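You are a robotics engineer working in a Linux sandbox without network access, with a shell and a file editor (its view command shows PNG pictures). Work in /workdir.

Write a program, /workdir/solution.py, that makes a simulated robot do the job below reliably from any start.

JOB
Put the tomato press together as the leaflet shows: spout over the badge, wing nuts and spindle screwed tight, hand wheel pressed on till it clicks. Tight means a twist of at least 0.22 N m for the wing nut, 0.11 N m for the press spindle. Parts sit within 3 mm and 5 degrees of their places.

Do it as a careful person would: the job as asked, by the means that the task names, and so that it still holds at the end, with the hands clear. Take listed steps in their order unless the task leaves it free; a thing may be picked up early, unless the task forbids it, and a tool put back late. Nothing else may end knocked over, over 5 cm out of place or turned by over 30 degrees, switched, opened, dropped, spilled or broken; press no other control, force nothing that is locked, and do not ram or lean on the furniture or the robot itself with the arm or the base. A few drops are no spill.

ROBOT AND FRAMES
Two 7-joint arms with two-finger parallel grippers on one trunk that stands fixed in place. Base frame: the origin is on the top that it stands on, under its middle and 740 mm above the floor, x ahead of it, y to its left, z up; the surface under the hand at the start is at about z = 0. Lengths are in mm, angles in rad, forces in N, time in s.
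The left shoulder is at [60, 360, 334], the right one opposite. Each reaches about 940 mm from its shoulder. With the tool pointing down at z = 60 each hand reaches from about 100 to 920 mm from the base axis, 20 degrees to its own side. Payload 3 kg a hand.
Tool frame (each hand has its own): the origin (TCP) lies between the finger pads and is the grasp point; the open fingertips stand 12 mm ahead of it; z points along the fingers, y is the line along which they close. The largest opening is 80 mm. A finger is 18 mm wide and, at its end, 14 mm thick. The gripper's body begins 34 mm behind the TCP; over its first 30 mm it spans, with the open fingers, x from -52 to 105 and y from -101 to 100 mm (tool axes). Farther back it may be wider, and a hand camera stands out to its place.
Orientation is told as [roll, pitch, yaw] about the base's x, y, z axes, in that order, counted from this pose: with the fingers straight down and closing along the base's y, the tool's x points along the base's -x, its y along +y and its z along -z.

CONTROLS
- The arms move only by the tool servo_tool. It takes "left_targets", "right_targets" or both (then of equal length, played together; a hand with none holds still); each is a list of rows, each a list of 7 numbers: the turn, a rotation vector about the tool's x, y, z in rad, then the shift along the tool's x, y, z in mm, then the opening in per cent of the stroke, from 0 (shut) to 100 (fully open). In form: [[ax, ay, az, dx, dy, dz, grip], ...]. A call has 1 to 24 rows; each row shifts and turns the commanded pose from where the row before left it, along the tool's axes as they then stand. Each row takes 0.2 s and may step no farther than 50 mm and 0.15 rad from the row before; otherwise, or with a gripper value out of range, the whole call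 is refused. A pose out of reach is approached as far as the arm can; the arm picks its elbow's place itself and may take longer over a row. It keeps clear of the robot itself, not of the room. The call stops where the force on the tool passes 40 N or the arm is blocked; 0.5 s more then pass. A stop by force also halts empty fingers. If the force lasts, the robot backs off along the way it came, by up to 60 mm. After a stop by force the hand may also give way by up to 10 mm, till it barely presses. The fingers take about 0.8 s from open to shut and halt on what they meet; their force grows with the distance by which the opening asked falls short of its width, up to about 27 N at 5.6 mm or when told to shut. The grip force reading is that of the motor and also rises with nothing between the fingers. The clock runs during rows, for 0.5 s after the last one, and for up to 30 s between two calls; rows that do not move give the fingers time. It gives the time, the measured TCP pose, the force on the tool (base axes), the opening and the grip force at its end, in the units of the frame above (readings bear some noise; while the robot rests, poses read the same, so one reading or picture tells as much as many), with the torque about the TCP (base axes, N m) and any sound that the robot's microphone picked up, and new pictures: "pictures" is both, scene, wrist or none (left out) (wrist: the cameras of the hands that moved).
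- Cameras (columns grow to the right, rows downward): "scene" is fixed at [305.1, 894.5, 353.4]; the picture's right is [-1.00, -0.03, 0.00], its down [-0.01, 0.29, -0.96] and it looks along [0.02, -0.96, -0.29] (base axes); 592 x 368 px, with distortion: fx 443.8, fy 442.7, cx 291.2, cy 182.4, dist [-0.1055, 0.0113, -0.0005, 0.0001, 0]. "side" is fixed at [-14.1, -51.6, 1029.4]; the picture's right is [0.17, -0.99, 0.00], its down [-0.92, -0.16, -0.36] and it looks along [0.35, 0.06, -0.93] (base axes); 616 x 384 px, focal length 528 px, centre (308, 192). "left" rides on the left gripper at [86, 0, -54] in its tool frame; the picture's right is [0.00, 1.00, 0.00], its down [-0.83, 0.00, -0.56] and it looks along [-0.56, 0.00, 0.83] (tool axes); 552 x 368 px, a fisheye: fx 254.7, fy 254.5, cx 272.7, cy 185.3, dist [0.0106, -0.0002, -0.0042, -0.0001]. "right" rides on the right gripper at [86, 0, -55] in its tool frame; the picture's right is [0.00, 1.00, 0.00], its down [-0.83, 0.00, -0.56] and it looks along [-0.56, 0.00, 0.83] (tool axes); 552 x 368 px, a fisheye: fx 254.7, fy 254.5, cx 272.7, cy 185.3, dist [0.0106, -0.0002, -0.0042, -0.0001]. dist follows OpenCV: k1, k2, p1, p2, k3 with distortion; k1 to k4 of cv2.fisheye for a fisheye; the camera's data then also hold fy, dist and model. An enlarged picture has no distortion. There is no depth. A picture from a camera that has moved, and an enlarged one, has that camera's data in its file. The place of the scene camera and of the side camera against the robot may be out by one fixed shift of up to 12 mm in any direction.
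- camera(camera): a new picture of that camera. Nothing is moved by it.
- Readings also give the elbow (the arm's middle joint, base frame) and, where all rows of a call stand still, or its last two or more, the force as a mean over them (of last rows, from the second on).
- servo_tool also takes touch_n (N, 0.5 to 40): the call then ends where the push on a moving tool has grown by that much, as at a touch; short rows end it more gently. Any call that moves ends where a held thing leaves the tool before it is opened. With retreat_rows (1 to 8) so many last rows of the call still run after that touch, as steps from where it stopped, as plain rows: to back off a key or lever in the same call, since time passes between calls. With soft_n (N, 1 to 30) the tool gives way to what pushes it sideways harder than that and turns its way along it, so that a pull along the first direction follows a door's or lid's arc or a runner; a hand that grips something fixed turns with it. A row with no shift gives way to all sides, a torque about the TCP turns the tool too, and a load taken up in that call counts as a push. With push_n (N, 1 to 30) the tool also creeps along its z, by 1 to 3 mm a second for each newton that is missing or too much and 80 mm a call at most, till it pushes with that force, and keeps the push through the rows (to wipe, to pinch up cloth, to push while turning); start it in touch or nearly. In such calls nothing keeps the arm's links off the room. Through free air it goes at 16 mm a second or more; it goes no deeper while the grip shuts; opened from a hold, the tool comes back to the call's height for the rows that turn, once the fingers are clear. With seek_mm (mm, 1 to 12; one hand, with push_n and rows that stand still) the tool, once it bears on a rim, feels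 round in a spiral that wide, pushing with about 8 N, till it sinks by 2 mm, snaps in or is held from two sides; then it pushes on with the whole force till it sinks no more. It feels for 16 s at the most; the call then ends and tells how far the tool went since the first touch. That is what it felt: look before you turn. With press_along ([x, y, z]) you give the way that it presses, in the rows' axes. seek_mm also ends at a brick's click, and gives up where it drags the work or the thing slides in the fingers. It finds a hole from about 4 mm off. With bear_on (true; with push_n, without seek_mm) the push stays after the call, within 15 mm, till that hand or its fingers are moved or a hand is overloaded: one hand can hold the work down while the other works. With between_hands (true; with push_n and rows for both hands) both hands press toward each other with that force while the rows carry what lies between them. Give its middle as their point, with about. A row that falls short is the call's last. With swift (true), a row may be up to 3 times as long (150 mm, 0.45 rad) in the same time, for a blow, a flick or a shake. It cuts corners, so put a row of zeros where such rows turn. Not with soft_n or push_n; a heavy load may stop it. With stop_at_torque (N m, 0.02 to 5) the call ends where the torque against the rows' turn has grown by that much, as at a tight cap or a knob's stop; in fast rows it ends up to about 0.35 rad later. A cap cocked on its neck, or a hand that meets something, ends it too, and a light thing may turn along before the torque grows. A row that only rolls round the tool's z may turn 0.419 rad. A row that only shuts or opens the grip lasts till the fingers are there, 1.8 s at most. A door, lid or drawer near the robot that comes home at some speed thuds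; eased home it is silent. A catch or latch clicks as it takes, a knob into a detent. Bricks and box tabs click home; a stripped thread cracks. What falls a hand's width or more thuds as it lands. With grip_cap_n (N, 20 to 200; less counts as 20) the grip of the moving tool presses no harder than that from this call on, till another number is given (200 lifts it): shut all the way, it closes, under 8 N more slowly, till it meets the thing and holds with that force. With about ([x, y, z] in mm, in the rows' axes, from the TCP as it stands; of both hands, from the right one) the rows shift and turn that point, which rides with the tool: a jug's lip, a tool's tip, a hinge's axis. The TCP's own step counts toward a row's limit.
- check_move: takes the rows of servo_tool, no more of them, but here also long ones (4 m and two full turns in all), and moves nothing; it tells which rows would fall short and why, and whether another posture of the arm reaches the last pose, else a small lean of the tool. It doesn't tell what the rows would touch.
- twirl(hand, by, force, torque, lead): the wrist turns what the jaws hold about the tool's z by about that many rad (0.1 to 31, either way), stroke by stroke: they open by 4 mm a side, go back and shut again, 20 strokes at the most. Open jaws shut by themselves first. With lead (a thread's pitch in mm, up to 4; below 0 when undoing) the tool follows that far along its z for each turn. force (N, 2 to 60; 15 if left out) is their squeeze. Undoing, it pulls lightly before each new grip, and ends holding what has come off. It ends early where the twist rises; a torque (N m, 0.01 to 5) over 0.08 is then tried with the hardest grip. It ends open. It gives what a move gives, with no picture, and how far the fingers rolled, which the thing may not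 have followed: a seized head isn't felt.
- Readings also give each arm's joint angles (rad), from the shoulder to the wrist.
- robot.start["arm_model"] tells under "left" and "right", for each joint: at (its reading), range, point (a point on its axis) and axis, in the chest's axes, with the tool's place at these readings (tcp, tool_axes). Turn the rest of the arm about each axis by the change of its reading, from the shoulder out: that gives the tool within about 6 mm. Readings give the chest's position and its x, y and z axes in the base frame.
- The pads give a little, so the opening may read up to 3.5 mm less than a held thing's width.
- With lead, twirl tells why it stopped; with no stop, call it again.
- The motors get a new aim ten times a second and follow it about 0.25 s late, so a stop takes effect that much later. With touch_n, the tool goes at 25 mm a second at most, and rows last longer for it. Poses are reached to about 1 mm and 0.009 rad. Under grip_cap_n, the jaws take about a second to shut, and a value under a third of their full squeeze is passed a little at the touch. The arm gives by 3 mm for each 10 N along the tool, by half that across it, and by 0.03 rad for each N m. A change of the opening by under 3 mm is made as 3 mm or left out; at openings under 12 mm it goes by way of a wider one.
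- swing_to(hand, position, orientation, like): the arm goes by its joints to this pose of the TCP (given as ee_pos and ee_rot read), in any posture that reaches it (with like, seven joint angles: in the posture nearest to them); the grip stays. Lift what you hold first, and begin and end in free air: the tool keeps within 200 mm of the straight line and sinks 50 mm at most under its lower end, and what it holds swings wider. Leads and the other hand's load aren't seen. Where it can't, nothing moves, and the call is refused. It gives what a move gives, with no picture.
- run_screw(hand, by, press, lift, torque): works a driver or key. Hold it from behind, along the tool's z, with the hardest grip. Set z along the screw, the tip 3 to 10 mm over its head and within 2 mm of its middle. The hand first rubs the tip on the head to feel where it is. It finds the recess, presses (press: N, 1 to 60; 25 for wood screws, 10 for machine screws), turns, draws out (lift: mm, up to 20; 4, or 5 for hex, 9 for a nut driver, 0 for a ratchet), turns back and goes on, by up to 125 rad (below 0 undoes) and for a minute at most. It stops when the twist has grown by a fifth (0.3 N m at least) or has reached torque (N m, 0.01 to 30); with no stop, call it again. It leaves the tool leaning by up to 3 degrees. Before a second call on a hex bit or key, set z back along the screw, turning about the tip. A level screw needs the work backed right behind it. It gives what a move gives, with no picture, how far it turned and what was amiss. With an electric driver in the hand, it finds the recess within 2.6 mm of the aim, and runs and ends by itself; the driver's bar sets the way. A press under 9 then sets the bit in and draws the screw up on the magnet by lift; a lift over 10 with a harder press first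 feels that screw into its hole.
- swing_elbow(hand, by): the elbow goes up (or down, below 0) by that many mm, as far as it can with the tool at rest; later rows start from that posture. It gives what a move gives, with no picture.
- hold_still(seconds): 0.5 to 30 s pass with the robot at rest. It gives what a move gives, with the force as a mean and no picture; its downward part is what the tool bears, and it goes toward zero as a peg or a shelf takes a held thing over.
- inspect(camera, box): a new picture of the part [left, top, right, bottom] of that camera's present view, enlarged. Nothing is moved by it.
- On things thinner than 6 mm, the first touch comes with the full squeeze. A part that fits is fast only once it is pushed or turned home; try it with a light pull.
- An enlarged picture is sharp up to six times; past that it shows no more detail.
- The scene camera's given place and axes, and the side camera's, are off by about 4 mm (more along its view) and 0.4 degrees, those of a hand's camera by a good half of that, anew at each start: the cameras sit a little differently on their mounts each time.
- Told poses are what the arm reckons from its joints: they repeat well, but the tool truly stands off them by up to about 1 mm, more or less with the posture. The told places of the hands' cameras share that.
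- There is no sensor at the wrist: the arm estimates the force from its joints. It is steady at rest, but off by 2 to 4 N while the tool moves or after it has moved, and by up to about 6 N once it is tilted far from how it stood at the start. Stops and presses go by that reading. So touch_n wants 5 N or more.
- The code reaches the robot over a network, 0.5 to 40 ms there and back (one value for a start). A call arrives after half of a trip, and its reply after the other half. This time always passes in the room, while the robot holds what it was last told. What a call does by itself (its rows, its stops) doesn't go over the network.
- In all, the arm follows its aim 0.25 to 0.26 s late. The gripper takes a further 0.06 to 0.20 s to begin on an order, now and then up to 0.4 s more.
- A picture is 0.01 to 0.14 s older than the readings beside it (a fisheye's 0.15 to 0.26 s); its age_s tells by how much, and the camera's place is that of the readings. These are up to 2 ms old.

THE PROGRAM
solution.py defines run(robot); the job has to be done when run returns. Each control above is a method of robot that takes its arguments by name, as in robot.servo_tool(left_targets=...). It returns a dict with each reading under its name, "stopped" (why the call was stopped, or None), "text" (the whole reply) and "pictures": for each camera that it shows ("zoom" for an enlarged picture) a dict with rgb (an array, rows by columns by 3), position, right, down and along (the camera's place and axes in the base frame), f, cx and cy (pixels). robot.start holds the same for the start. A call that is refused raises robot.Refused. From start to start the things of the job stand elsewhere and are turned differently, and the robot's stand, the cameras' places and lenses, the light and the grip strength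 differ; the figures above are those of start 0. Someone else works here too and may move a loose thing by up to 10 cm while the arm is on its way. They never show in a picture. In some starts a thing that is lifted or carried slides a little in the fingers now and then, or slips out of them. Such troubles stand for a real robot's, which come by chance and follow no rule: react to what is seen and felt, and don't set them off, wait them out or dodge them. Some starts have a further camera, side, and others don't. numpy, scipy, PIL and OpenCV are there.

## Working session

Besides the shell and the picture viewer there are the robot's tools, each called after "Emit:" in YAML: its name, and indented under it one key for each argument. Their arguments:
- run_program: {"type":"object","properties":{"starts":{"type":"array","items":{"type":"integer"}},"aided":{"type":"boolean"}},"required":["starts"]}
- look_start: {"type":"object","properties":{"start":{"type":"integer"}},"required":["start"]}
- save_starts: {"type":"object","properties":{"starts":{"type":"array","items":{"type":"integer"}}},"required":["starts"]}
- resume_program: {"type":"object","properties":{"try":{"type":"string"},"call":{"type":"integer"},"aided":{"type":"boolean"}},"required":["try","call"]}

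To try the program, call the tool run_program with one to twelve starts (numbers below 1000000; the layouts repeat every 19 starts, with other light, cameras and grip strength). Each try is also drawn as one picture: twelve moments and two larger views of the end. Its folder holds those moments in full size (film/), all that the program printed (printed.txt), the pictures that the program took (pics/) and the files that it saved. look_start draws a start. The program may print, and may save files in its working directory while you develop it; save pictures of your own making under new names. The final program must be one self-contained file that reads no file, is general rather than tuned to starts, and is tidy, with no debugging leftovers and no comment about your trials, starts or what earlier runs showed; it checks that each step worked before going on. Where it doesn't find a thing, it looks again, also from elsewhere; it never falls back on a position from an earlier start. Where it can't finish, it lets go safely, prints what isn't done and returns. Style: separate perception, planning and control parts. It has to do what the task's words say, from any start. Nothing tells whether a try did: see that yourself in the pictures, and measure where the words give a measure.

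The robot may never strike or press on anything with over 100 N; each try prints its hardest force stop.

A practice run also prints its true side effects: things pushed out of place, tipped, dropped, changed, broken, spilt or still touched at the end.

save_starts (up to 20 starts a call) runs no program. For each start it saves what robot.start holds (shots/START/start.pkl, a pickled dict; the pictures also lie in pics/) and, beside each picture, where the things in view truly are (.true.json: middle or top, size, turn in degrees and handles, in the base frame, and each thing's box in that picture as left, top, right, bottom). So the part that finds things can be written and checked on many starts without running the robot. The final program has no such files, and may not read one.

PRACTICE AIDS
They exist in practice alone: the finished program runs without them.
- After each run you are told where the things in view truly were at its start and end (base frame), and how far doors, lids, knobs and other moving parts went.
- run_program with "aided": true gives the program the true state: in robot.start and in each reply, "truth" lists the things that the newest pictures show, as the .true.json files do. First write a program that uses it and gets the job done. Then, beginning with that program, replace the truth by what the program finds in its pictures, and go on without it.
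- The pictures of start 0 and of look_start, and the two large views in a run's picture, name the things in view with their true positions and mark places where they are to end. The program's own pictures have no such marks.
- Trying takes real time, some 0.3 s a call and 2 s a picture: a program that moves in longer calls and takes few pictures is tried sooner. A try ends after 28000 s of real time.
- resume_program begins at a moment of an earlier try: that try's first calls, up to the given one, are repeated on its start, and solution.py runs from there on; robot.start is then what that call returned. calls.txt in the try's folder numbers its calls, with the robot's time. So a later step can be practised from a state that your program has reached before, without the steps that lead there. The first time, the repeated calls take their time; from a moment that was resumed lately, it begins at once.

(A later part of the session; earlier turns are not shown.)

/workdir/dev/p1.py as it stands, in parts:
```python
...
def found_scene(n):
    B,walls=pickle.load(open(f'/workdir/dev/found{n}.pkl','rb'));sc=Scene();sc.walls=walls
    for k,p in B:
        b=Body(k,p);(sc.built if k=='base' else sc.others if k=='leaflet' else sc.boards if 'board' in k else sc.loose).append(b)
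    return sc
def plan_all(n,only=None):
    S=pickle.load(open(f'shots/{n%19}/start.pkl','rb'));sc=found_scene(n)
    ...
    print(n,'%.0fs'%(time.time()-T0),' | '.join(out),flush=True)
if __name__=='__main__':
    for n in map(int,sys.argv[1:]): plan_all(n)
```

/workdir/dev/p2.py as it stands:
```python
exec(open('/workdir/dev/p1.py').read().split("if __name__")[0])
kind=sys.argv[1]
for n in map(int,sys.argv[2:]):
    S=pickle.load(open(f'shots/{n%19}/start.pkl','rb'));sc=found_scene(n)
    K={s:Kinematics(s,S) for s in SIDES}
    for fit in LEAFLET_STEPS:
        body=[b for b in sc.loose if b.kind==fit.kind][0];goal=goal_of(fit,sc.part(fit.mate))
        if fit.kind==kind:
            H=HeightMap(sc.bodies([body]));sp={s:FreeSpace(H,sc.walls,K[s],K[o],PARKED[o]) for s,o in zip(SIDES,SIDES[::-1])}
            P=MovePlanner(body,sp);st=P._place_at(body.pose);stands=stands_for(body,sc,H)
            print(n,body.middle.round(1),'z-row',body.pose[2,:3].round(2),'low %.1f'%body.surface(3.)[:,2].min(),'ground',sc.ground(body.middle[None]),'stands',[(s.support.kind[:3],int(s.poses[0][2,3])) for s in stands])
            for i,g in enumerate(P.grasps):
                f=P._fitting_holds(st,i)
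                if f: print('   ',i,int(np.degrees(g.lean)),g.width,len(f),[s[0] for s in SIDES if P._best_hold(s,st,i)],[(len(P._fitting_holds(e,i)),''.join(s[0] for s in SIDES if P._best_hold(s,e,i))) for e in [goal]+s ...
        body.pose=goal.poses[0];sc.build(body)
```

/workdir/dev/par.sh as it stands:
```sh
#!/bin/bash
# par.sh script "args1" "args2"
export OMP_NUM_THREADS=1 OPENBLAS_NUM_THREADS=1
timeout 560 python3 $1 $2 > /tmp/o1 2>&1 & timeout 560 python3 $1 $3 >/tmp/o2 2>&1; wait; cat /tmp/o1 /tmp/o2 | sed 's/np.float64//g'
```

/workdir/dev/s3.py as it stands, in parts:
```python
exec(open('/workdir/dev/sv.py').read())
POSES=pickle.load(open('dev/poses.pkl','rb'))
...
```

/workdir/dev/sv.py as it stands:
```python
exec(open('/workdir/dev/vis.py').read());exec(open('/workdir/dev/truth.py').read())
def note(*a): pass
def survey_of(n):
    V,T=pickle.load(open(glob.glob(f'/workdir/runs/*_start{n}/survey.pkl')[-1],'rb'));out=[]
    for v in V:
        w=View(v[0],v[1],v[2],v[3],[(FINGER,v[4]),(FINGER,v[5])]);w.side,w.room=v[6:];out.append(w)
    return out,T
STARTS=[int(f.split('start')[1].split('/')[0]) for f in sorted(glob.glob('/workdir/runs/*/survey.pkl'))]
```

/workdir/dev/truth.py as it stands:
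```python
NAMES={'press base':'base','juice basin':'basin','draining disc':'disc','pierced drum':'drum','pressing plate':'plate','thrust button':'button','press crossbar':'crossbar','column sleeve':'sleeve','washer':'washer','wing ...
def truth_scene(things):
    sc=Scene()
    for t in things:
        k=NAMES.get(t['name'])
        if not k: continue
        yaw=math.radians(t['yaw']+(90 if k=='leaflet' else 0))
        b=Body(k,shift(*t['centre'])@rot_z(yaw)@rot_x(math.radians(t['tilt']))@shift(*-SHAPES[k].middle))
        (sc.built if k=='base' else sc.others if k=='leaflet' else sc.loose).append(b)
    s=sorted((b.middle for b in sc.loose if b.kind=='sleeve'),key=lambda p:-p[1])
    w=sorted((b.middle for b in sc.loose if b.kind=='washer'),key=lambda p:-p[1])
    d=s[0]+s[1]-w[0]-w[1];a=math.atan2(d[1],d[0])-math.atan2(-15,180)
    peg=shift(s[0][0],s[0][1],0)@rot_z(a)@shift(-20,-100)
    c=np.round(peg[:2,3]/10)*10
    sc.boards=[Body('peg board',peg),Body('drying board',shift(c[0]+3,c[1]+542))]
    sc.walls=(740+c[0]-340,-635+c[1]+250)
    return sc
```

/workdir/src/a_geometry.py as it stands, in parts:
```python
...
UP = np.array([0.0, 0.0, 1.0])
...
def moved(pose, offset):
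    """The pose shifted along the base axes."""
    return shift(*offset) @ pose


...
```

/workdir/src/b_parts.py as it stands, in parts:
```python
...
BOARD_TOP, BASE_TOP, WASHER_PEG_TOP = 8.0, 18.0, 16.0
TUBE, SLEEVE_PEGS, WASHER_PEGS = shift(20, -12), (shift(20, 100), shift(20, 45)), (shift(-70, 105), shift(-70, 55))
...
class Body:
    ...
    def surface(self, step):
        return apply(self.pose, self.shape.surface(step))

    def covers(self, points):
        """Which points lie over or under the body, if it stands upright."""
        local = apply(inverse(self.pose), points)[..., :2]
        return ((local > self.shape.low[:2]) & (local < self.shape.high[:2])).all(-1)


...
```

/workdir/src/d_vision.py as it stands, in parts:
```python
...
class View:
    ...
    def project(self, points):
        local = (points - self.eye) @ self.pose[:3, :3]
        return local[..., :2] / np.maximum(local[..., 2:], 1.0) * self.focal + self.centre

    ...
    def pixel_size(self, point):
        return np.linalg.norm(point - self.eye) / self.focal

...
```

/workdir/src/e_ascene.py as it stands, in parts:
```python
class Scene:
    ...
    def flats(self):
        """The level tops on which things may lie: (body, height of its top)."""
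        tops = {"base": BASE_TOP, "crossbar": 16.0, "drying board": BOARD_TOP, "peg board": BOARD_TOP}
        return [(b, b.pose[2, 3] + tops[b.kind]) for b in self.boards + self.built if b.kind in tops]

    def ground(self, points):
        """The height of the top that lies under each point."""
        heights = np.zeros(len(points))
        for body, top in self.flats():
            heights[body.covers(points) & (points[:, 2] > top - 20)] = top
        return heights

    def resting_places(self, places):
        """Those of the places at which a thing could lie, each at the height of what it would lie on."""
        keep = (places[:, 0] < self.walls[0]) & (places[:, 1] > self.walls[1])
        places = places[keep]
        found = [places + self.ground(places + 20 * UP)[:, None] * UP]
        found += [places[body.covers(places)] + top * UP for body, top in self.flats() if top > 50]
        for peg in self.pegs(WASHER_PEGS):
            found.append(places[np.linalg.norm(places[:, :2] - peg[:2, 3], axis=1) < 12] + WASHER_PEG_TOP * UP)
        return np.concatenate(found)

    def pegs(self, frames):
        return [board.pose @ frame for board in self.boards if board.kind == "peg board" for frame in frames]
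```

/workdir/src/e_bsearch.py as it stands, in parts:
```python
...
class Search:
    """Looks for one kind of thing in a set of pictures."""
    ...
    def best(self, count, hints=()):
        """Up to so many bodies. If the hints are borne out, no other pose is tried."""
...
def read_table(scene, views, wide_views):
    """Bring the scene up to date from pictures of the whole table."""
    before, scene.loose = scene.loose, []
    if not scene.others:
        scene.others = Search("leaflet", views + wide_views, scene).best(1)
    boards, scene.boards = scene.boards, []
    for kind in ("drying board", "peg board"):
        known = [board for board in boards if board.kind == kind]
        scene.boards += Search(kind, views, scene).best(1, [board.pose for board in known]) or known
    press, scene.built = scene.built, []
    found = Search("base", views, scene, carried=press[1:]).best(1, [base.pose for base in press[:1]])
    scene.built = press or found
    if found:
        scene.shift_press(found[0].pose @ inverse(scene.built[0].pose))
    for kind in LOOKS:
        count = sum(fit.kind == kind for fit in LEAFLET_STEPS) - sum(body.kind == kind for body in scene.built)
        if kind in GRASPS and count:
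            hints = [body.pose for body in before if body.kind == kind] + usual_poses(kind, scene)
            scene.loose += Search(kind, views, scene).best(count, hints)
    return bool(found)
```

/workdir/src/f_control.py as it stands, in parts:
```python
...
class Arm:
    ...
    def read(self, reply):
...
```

```bash
cd /workdir && python3 - <<'E'
s=open('src/e_ascene.py').read()
old=s[s.index('    def ground(self'):s.index('    def resting_places')]
new='''    def ground(self, points, inset=0.0):
        """The height of the top that lies under each point."""
        heights = np.zeros(len(points))
        for body, top in self.flats():
            heights[body.covers(points, inset) & (points[:, 2] > top - 20)] = top
        for peg in self.pegs(WASHER_PEGS):
            heights[np.linalg.norm(points[:, :2] - peg[:2, 3], axis=1) < 7 - inset / 2] = WASHER_PEG_TOP
        return heights

    def clearance(self, body):
        """How far a body is above what it lies on."""
        points = body.surface(3.0)
        return (points[:, 2] - self.ground(points, 2.5)).min()

    def set_down(self, body):
        """Take out a small error in the height at which a loose body was seen."""
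        clearance = self.clearance(body)
        if abs(clearance) < 6:
            body.pose = moved(body.pose, -clearance * UP)

'''
s=s.replace(old,new)
open('src/e_ascene.py','w').write(s)
s=open('src/b_parts.py').read()
s=s.replace('''    def covers(self, points):''','''    def covers(self, points, inset=0.0):''').replace('''((local > self.shape.low[:2]) & (local < self.shape.high[:2]))''','''((local > self.shape.low[:2] + inset) & (local < self.shape.high[:2] - inset))''')
open('src/b_parts.py','w').write(s)
s=open('src/e_bsearch.py').read()
s=s.replace('''    scene.built = press or found
''','''    for body in scene.boards + found:
        body.pose = moved(body.pose, -body.pose[2, 3] * UP)
    scene.built = press or found
''').replace('''            scene.loose += Search(kind, views, scene).best(count, hints)
''','''            scene.loose += Search(kind, views, scene).best(count, hints)
    for body in scene.loose:
        scene.set_down(body)
''')
open('src/e_bsearch.py','w').write(s)
s=open('dev/p1.py').read()
s=s.replace("    return sc\n","    for b in sc.boards+sc.built: b.pose[2,3]=0\n    for b in sc.loose: sc.set_down(b)\n    return sc\n",1)
open('dev/p1.py','w').write(s)
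E
dev/par.sh dev/p1.py "21 23 25 26 28" "30 32 33 35 36"
```

```text
21 16s basin(0): l0/0.6 | disc(0): l-29/5.8>dry(8) l0/2.3 | drum(9): l0/0.2 | plate(0): r0/1.3 | button(0): l0/1.6 | sleeve(0): l0/1.4 | sleeve(0): l0/2.3 | crossbar(0): r0/0.7 | washer(0): l0/1.6 | washer(0): l0/2.2 | nut(91): NONE(0s) | nut(92): NONE(0s) | spindle(89): r75/2.2>peg(10) l0/1.3 | wheel(42): r0/1.7
23 17s basin(0): l0/1.4 | disc(0): l-29/5.4>dry(8) l0/2.2 | drum(0): l0/0.5 | plate(0): r0/1.0 | button(90): l-62/4.2 | sleeve(0): l0/1.4 | sleeve(0): r0/1.4 | crossbar(0): r0/0.2 | washer(0): l0/1.5 | washer(0): l-14/2.2 | nut(85): l-62/3.5>cro(143) r0/1.1 | nut(86): l62/4.1>cro(144) r0/0.4 | spindle(89): r-50/2.2>peg(10) l0/1.1 | wheel(0): l0/1.8
25 12s basin(0): l0/1.0 | disc(0): r0/1.9 | drum(0): l0/0.1 | plate(0): r0/0.9 | button(0): l-14/2.6 | sleeve(0): l0/1.6 | sleeve(0): r0/2.6 | crossbar(0): r0/0.8 | washer(0): l-14/2.5 | washer(0): l0/2.0 | nut(82): r62/4.7>cro(143) l0/0.4 | nut(87): NONE(0s) | spindle(91): l62/4.5>peg(10) l0/1.5 | wheel(22): r0/0.8
26 13s basin(0): l0/0.9 | disc(0): l0/2.8 | drum(0): l0/0.1 | plate(0): r0/1.1 | button(0): l0/1.8 | sleeve(0): l0/1.4 | sleeve(0): r0/1.4 | crossbar(0): r0/0.4 | washer(0): l-14/2.1 | washer(0): l0/2.8 | nut(85): r75/4.2>cro(143) r0/0.7 | nut(87): NONE(0s) | spindle(86): r-40/2.1>peg(10) l0/1.2 | wheel(0): l0/2.1
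28 15s basin(0): l0/0.7 | disc(0): r0/1.5 | drum(0): l0/0.1 | plate(0): r0/0.6 | button(0): l-14/2.4 | sleeve(0): l0/1.6 | sleeve(0): r50/1.5 | crossbar(0): r0/0.6 | washer(0): l0/1.8 | washer(0): l0/1.7 | nut(88): l110/5.4>peg(15) r-62/2.7>cro(144) r0/0.3 | nut(91): l-75/6.7>cro(143) l0/0.6 | spindle(90): r75/1.9>peg(10) l0/1.5 | wheel(40): r-14/4.4>peg(8) r0/2.1
30 16s basin(0): NONE(2s) | disc(0): l29/6.7>dry(8) l0/4.1 | drum(0): r0/1.2 | plate(0): r-14/1.2 | button(0): l-14/2.5 | sleeve(0): r0/2.5 | sleeve(0): r0/1.9 | crossbar(0): r0/0.5 | washer(0): r-14/2.3 | washer(0): l0/1.9 | nut(90): NONE(0s) | nut(91): NONE(0s) | spindle(89): r62/3.8>peg(10) r0/2.1 | wheel(41): r0/2.4
32 17s basin(0): l0/1.4 | disc(0): l45/6.1>dry(8) r0/2.6 | drum(0): l0/0.4 | plate(0): r0/0.7 | button(0): l0/0.8 | sleeve(0): l0/2.3 | sleeve(0): l0/1.3 | crossbar(26): NONE(1s) | washer(0): l0/2.3 | washer(0): l0/1.4 | nut(95): NONE(0s) | nut(95): NONE(0s) | spindle(86): r75/2.8>peg(10) l0/1.2 | wheel(0): r45/4.9>peg(8) l0/1.7
33 16s basin(0): l0/2.1 | disc(0): l-29/5.5>dry(8) l0/3.0 | drum(0): r0/0.9 | plate(0): r0/1.0 | button(0): l14/2.0 | sleeve(0): l0/1.6 | sleeve(0): r50/1.8 | crossbar(0): r0/0.2 | washer(0): l0/1.7 | washer(0): r0/2.2 | nut(121): NONE(0s) | nut(84): NONE(0s) | spindle(90): r-40/1.5>peg(10) l0/1.9 | wheel(0): l0/2.3
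35 13s basin(0): l0/1.2 | disc(0): r45/5.4 | drum(0): r0/0.8 | plate(0): r0/1.0 | button(27): r0/2.0 | sleeve(0): l0/1.6 | sleeve(0): r50/1.9 | crossbar(20): NONE(1s) | washer(0): l0/1.6 | washer(0): r0/2.1 | nut(130): NONE(0s) | nut(86): l-62/3.0>cro(143) r0/1.0 | spindle(88): l-40/3.3>peg(9) l0/1.9 | wheel(0): l0/2.4
36 11s basin(0): l0/0.8 | disc(0): l45/3.1 | drum(0): l0/0.3 | plate(0): r0/1.5 | button(0): l0/1.5 | sleeve(0): r0/1.6 | sleeve(0): r0/1.2 | crossbar(0): r0/2.3 | washer(0): l-14/2.2 | washer(0): l0/1.3 | nut(93): r-75/5.3>cro(144) r0/0.5 | nut(84): NONE(0s) | spindle(90): NONE(0s) | wheel(0): l0/1.4
```

```bash
cd /workdir && python3 dev/p2.py nut 21 26 30 32 2>&1 | cut -c1-200
```

```text
21 [ 217.1 -310.8   10.7] z-row [-0.02  1.   -0.03] low 2.7 ground [0.] stands [('cro', 143), ('peg', 15), ('peg', 15), ('peg', 8), ('peg', 8), ('peg', 7), ('peg', 7), ('dry', 7)]
21 [ 346.4 -298.6   16.2] z-row [ 0.3   0.95 -0.04] low 8.0 ground [8.] stands [('peg', 15), ('peg', 15), ('peg', 8), ('peg', 7), ('peg', 8), ('peg', 8), ('peg', 7), ('dry', 7)]
26 [ 418.3 -137.1   16.7] z-row [-0.06  1.    0.08] low 8.0 ground [8.] stands [('cro', 144), ('cro', 143), ('peg', 15), ('peg', 15), ('peg', 8), ('peg', 8), ('peg', 8), ('dry', 8)]
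    46 75 41.5 1 ['l', 'r'] [(15, 'lr'), (3, 'lr'), (2, 'lr'), (0, '')]
    47 75 41.5 1 ['l', 'r'] [(15, 'lr'), (3, 'lr'), (4, 'lr'), (0, '')]
    50 -75 41.5 1 ['l', 'r'] [(15, 'lr'), (3, 'lr'), (2, 'lr'), (0, '')]
    51 -75 41.5 1 ['l', 'r'] [(15, 'lr'), (3, 'lr'), (4, 'lr'), (0, '')]
    54 90 41.5 1 ['l', 'r'] [(13, 'lr'), (0, ''), (0, ''), (0, '')]
    55 90 41.5 1 ['l', 'r'] [(13, 'lr'), (0, ''), (0, ''), (0, '')]
    58 -90 41.5 1 ['l', 'r'] [(13, 'lr'), (0, ''), (0, ''), (0, '')]
    59 -90 41.5 1 ['l', 'r'] [(13, 'lr'), (0, ''), (0, ''), (0, '')]
26 [ 314.7 -149.    16.4] z-row [0.07 1.   0.05] low 8.0 ground [8.] stands [('cro', 144), ('cro', 143), ('peg', 15), ('peg', 15), ('peg', 8), ('peg', 8), ('peg', 8), ('dry', 7)]
30 [ 221.1 -162.7   16.6] z-row [ 0.32  0.95 -0.  ] low 8.0 ground [8.] stands [('cro', 144), ('peg', 15), ('peg', 15), ('peg', 8), ('peg', 8), ('peg', 8), ('peg', 7), ('dry', 7)]
30 [ 176.  -132.4   16. ] z-row [ 0.29  0.96 -0.02] low 8.0 ground [8.] stands [('cro', 144), ('peg', 15), ('peg', 15), ('peg', 7), ('peg', 8), ('peg', 8), ('peg', 7), ('peg', 8)]
32 [ 184.6 -250.9   16.1] z-row [-0.27  0.96 -0.1 ] low 8.0 ground [8.] stands [('cro', 144), ('peg', 15), ('peg', 15), ('peg', 8), ('peg', 8), ('peg', 8), ('peg', 7), ('dry', 7)]
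32 [ 237.1 -236.2   15.9] z-row [-0.26  0.96 -0.09] low 8.0 ground [8.] stands [('peg', 15), ('peg', 15), ('peg', 7), ('peg', 8), ('peg', 8), ('peg', 7), ('peg', 8), ('dry', 7)]
```

```bash
cd /workdir && cat > dev/v1.py <<'E'
exec(open('/workdir/dev/p1.py').read().split("if __name__")[0]);exec(open('/workdir/dev/sv.py').read())
def crop(v,p,r,size=190):
    c=v.project(np.array(p));k=r/v.pixel_size(np.array(p))
    M=np.array([[size/2/k,0,size/2-c[0]*size/2/k],[0,size/2/k,size/2-c[1]*size/2/k]])
    im=v.rgb[:,:,::-1].astype(np.float32);im=np.clip(255*(im*200/np.percentile(im,97)/255)**.75,0,255).astype(np.uint8)
    return cv2.warpAffine(im,M,(size,size),flags=cv2.INTER_CUBIC)
rows=[]
for a in sys.argv[1:]:
    n,x,y,z,r=map(int,a.split(','));V,_=survey_of(n);p=np.array([x,y,z],float)
    vs=sorted([v for v in V if not v.room],key=lambda v:np.abs(v.project(p)-v.size/2).max())[:2]
    im=np.vstack([crop(v,p,r) for v in vs]);cv2.putText(im,a,(2,12),0,.4,(0,255,255));rows.append(im)
while len(rows)%6: rows.append(rows[0]*0)
cv2.imwrite('v/a.jpg',np.vstack([np.hstack(rows[i:i+6]) for i in range(0,len(rows),6)]))
E
python3 dev/v1.py 21,217,-311,10,60 25,437,-434,10,60 26,315,-149,16,60 36,352,-15,9,60 33,455,-57,7,60 33,209,-248,8,60 35,223,-59,8,60 21,346,-298,16,60 32,400,-250,20,150 35,400,-200,20,150 36,320,-100,20,130 30,300,400,20,200
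```

```text
(no output)
```

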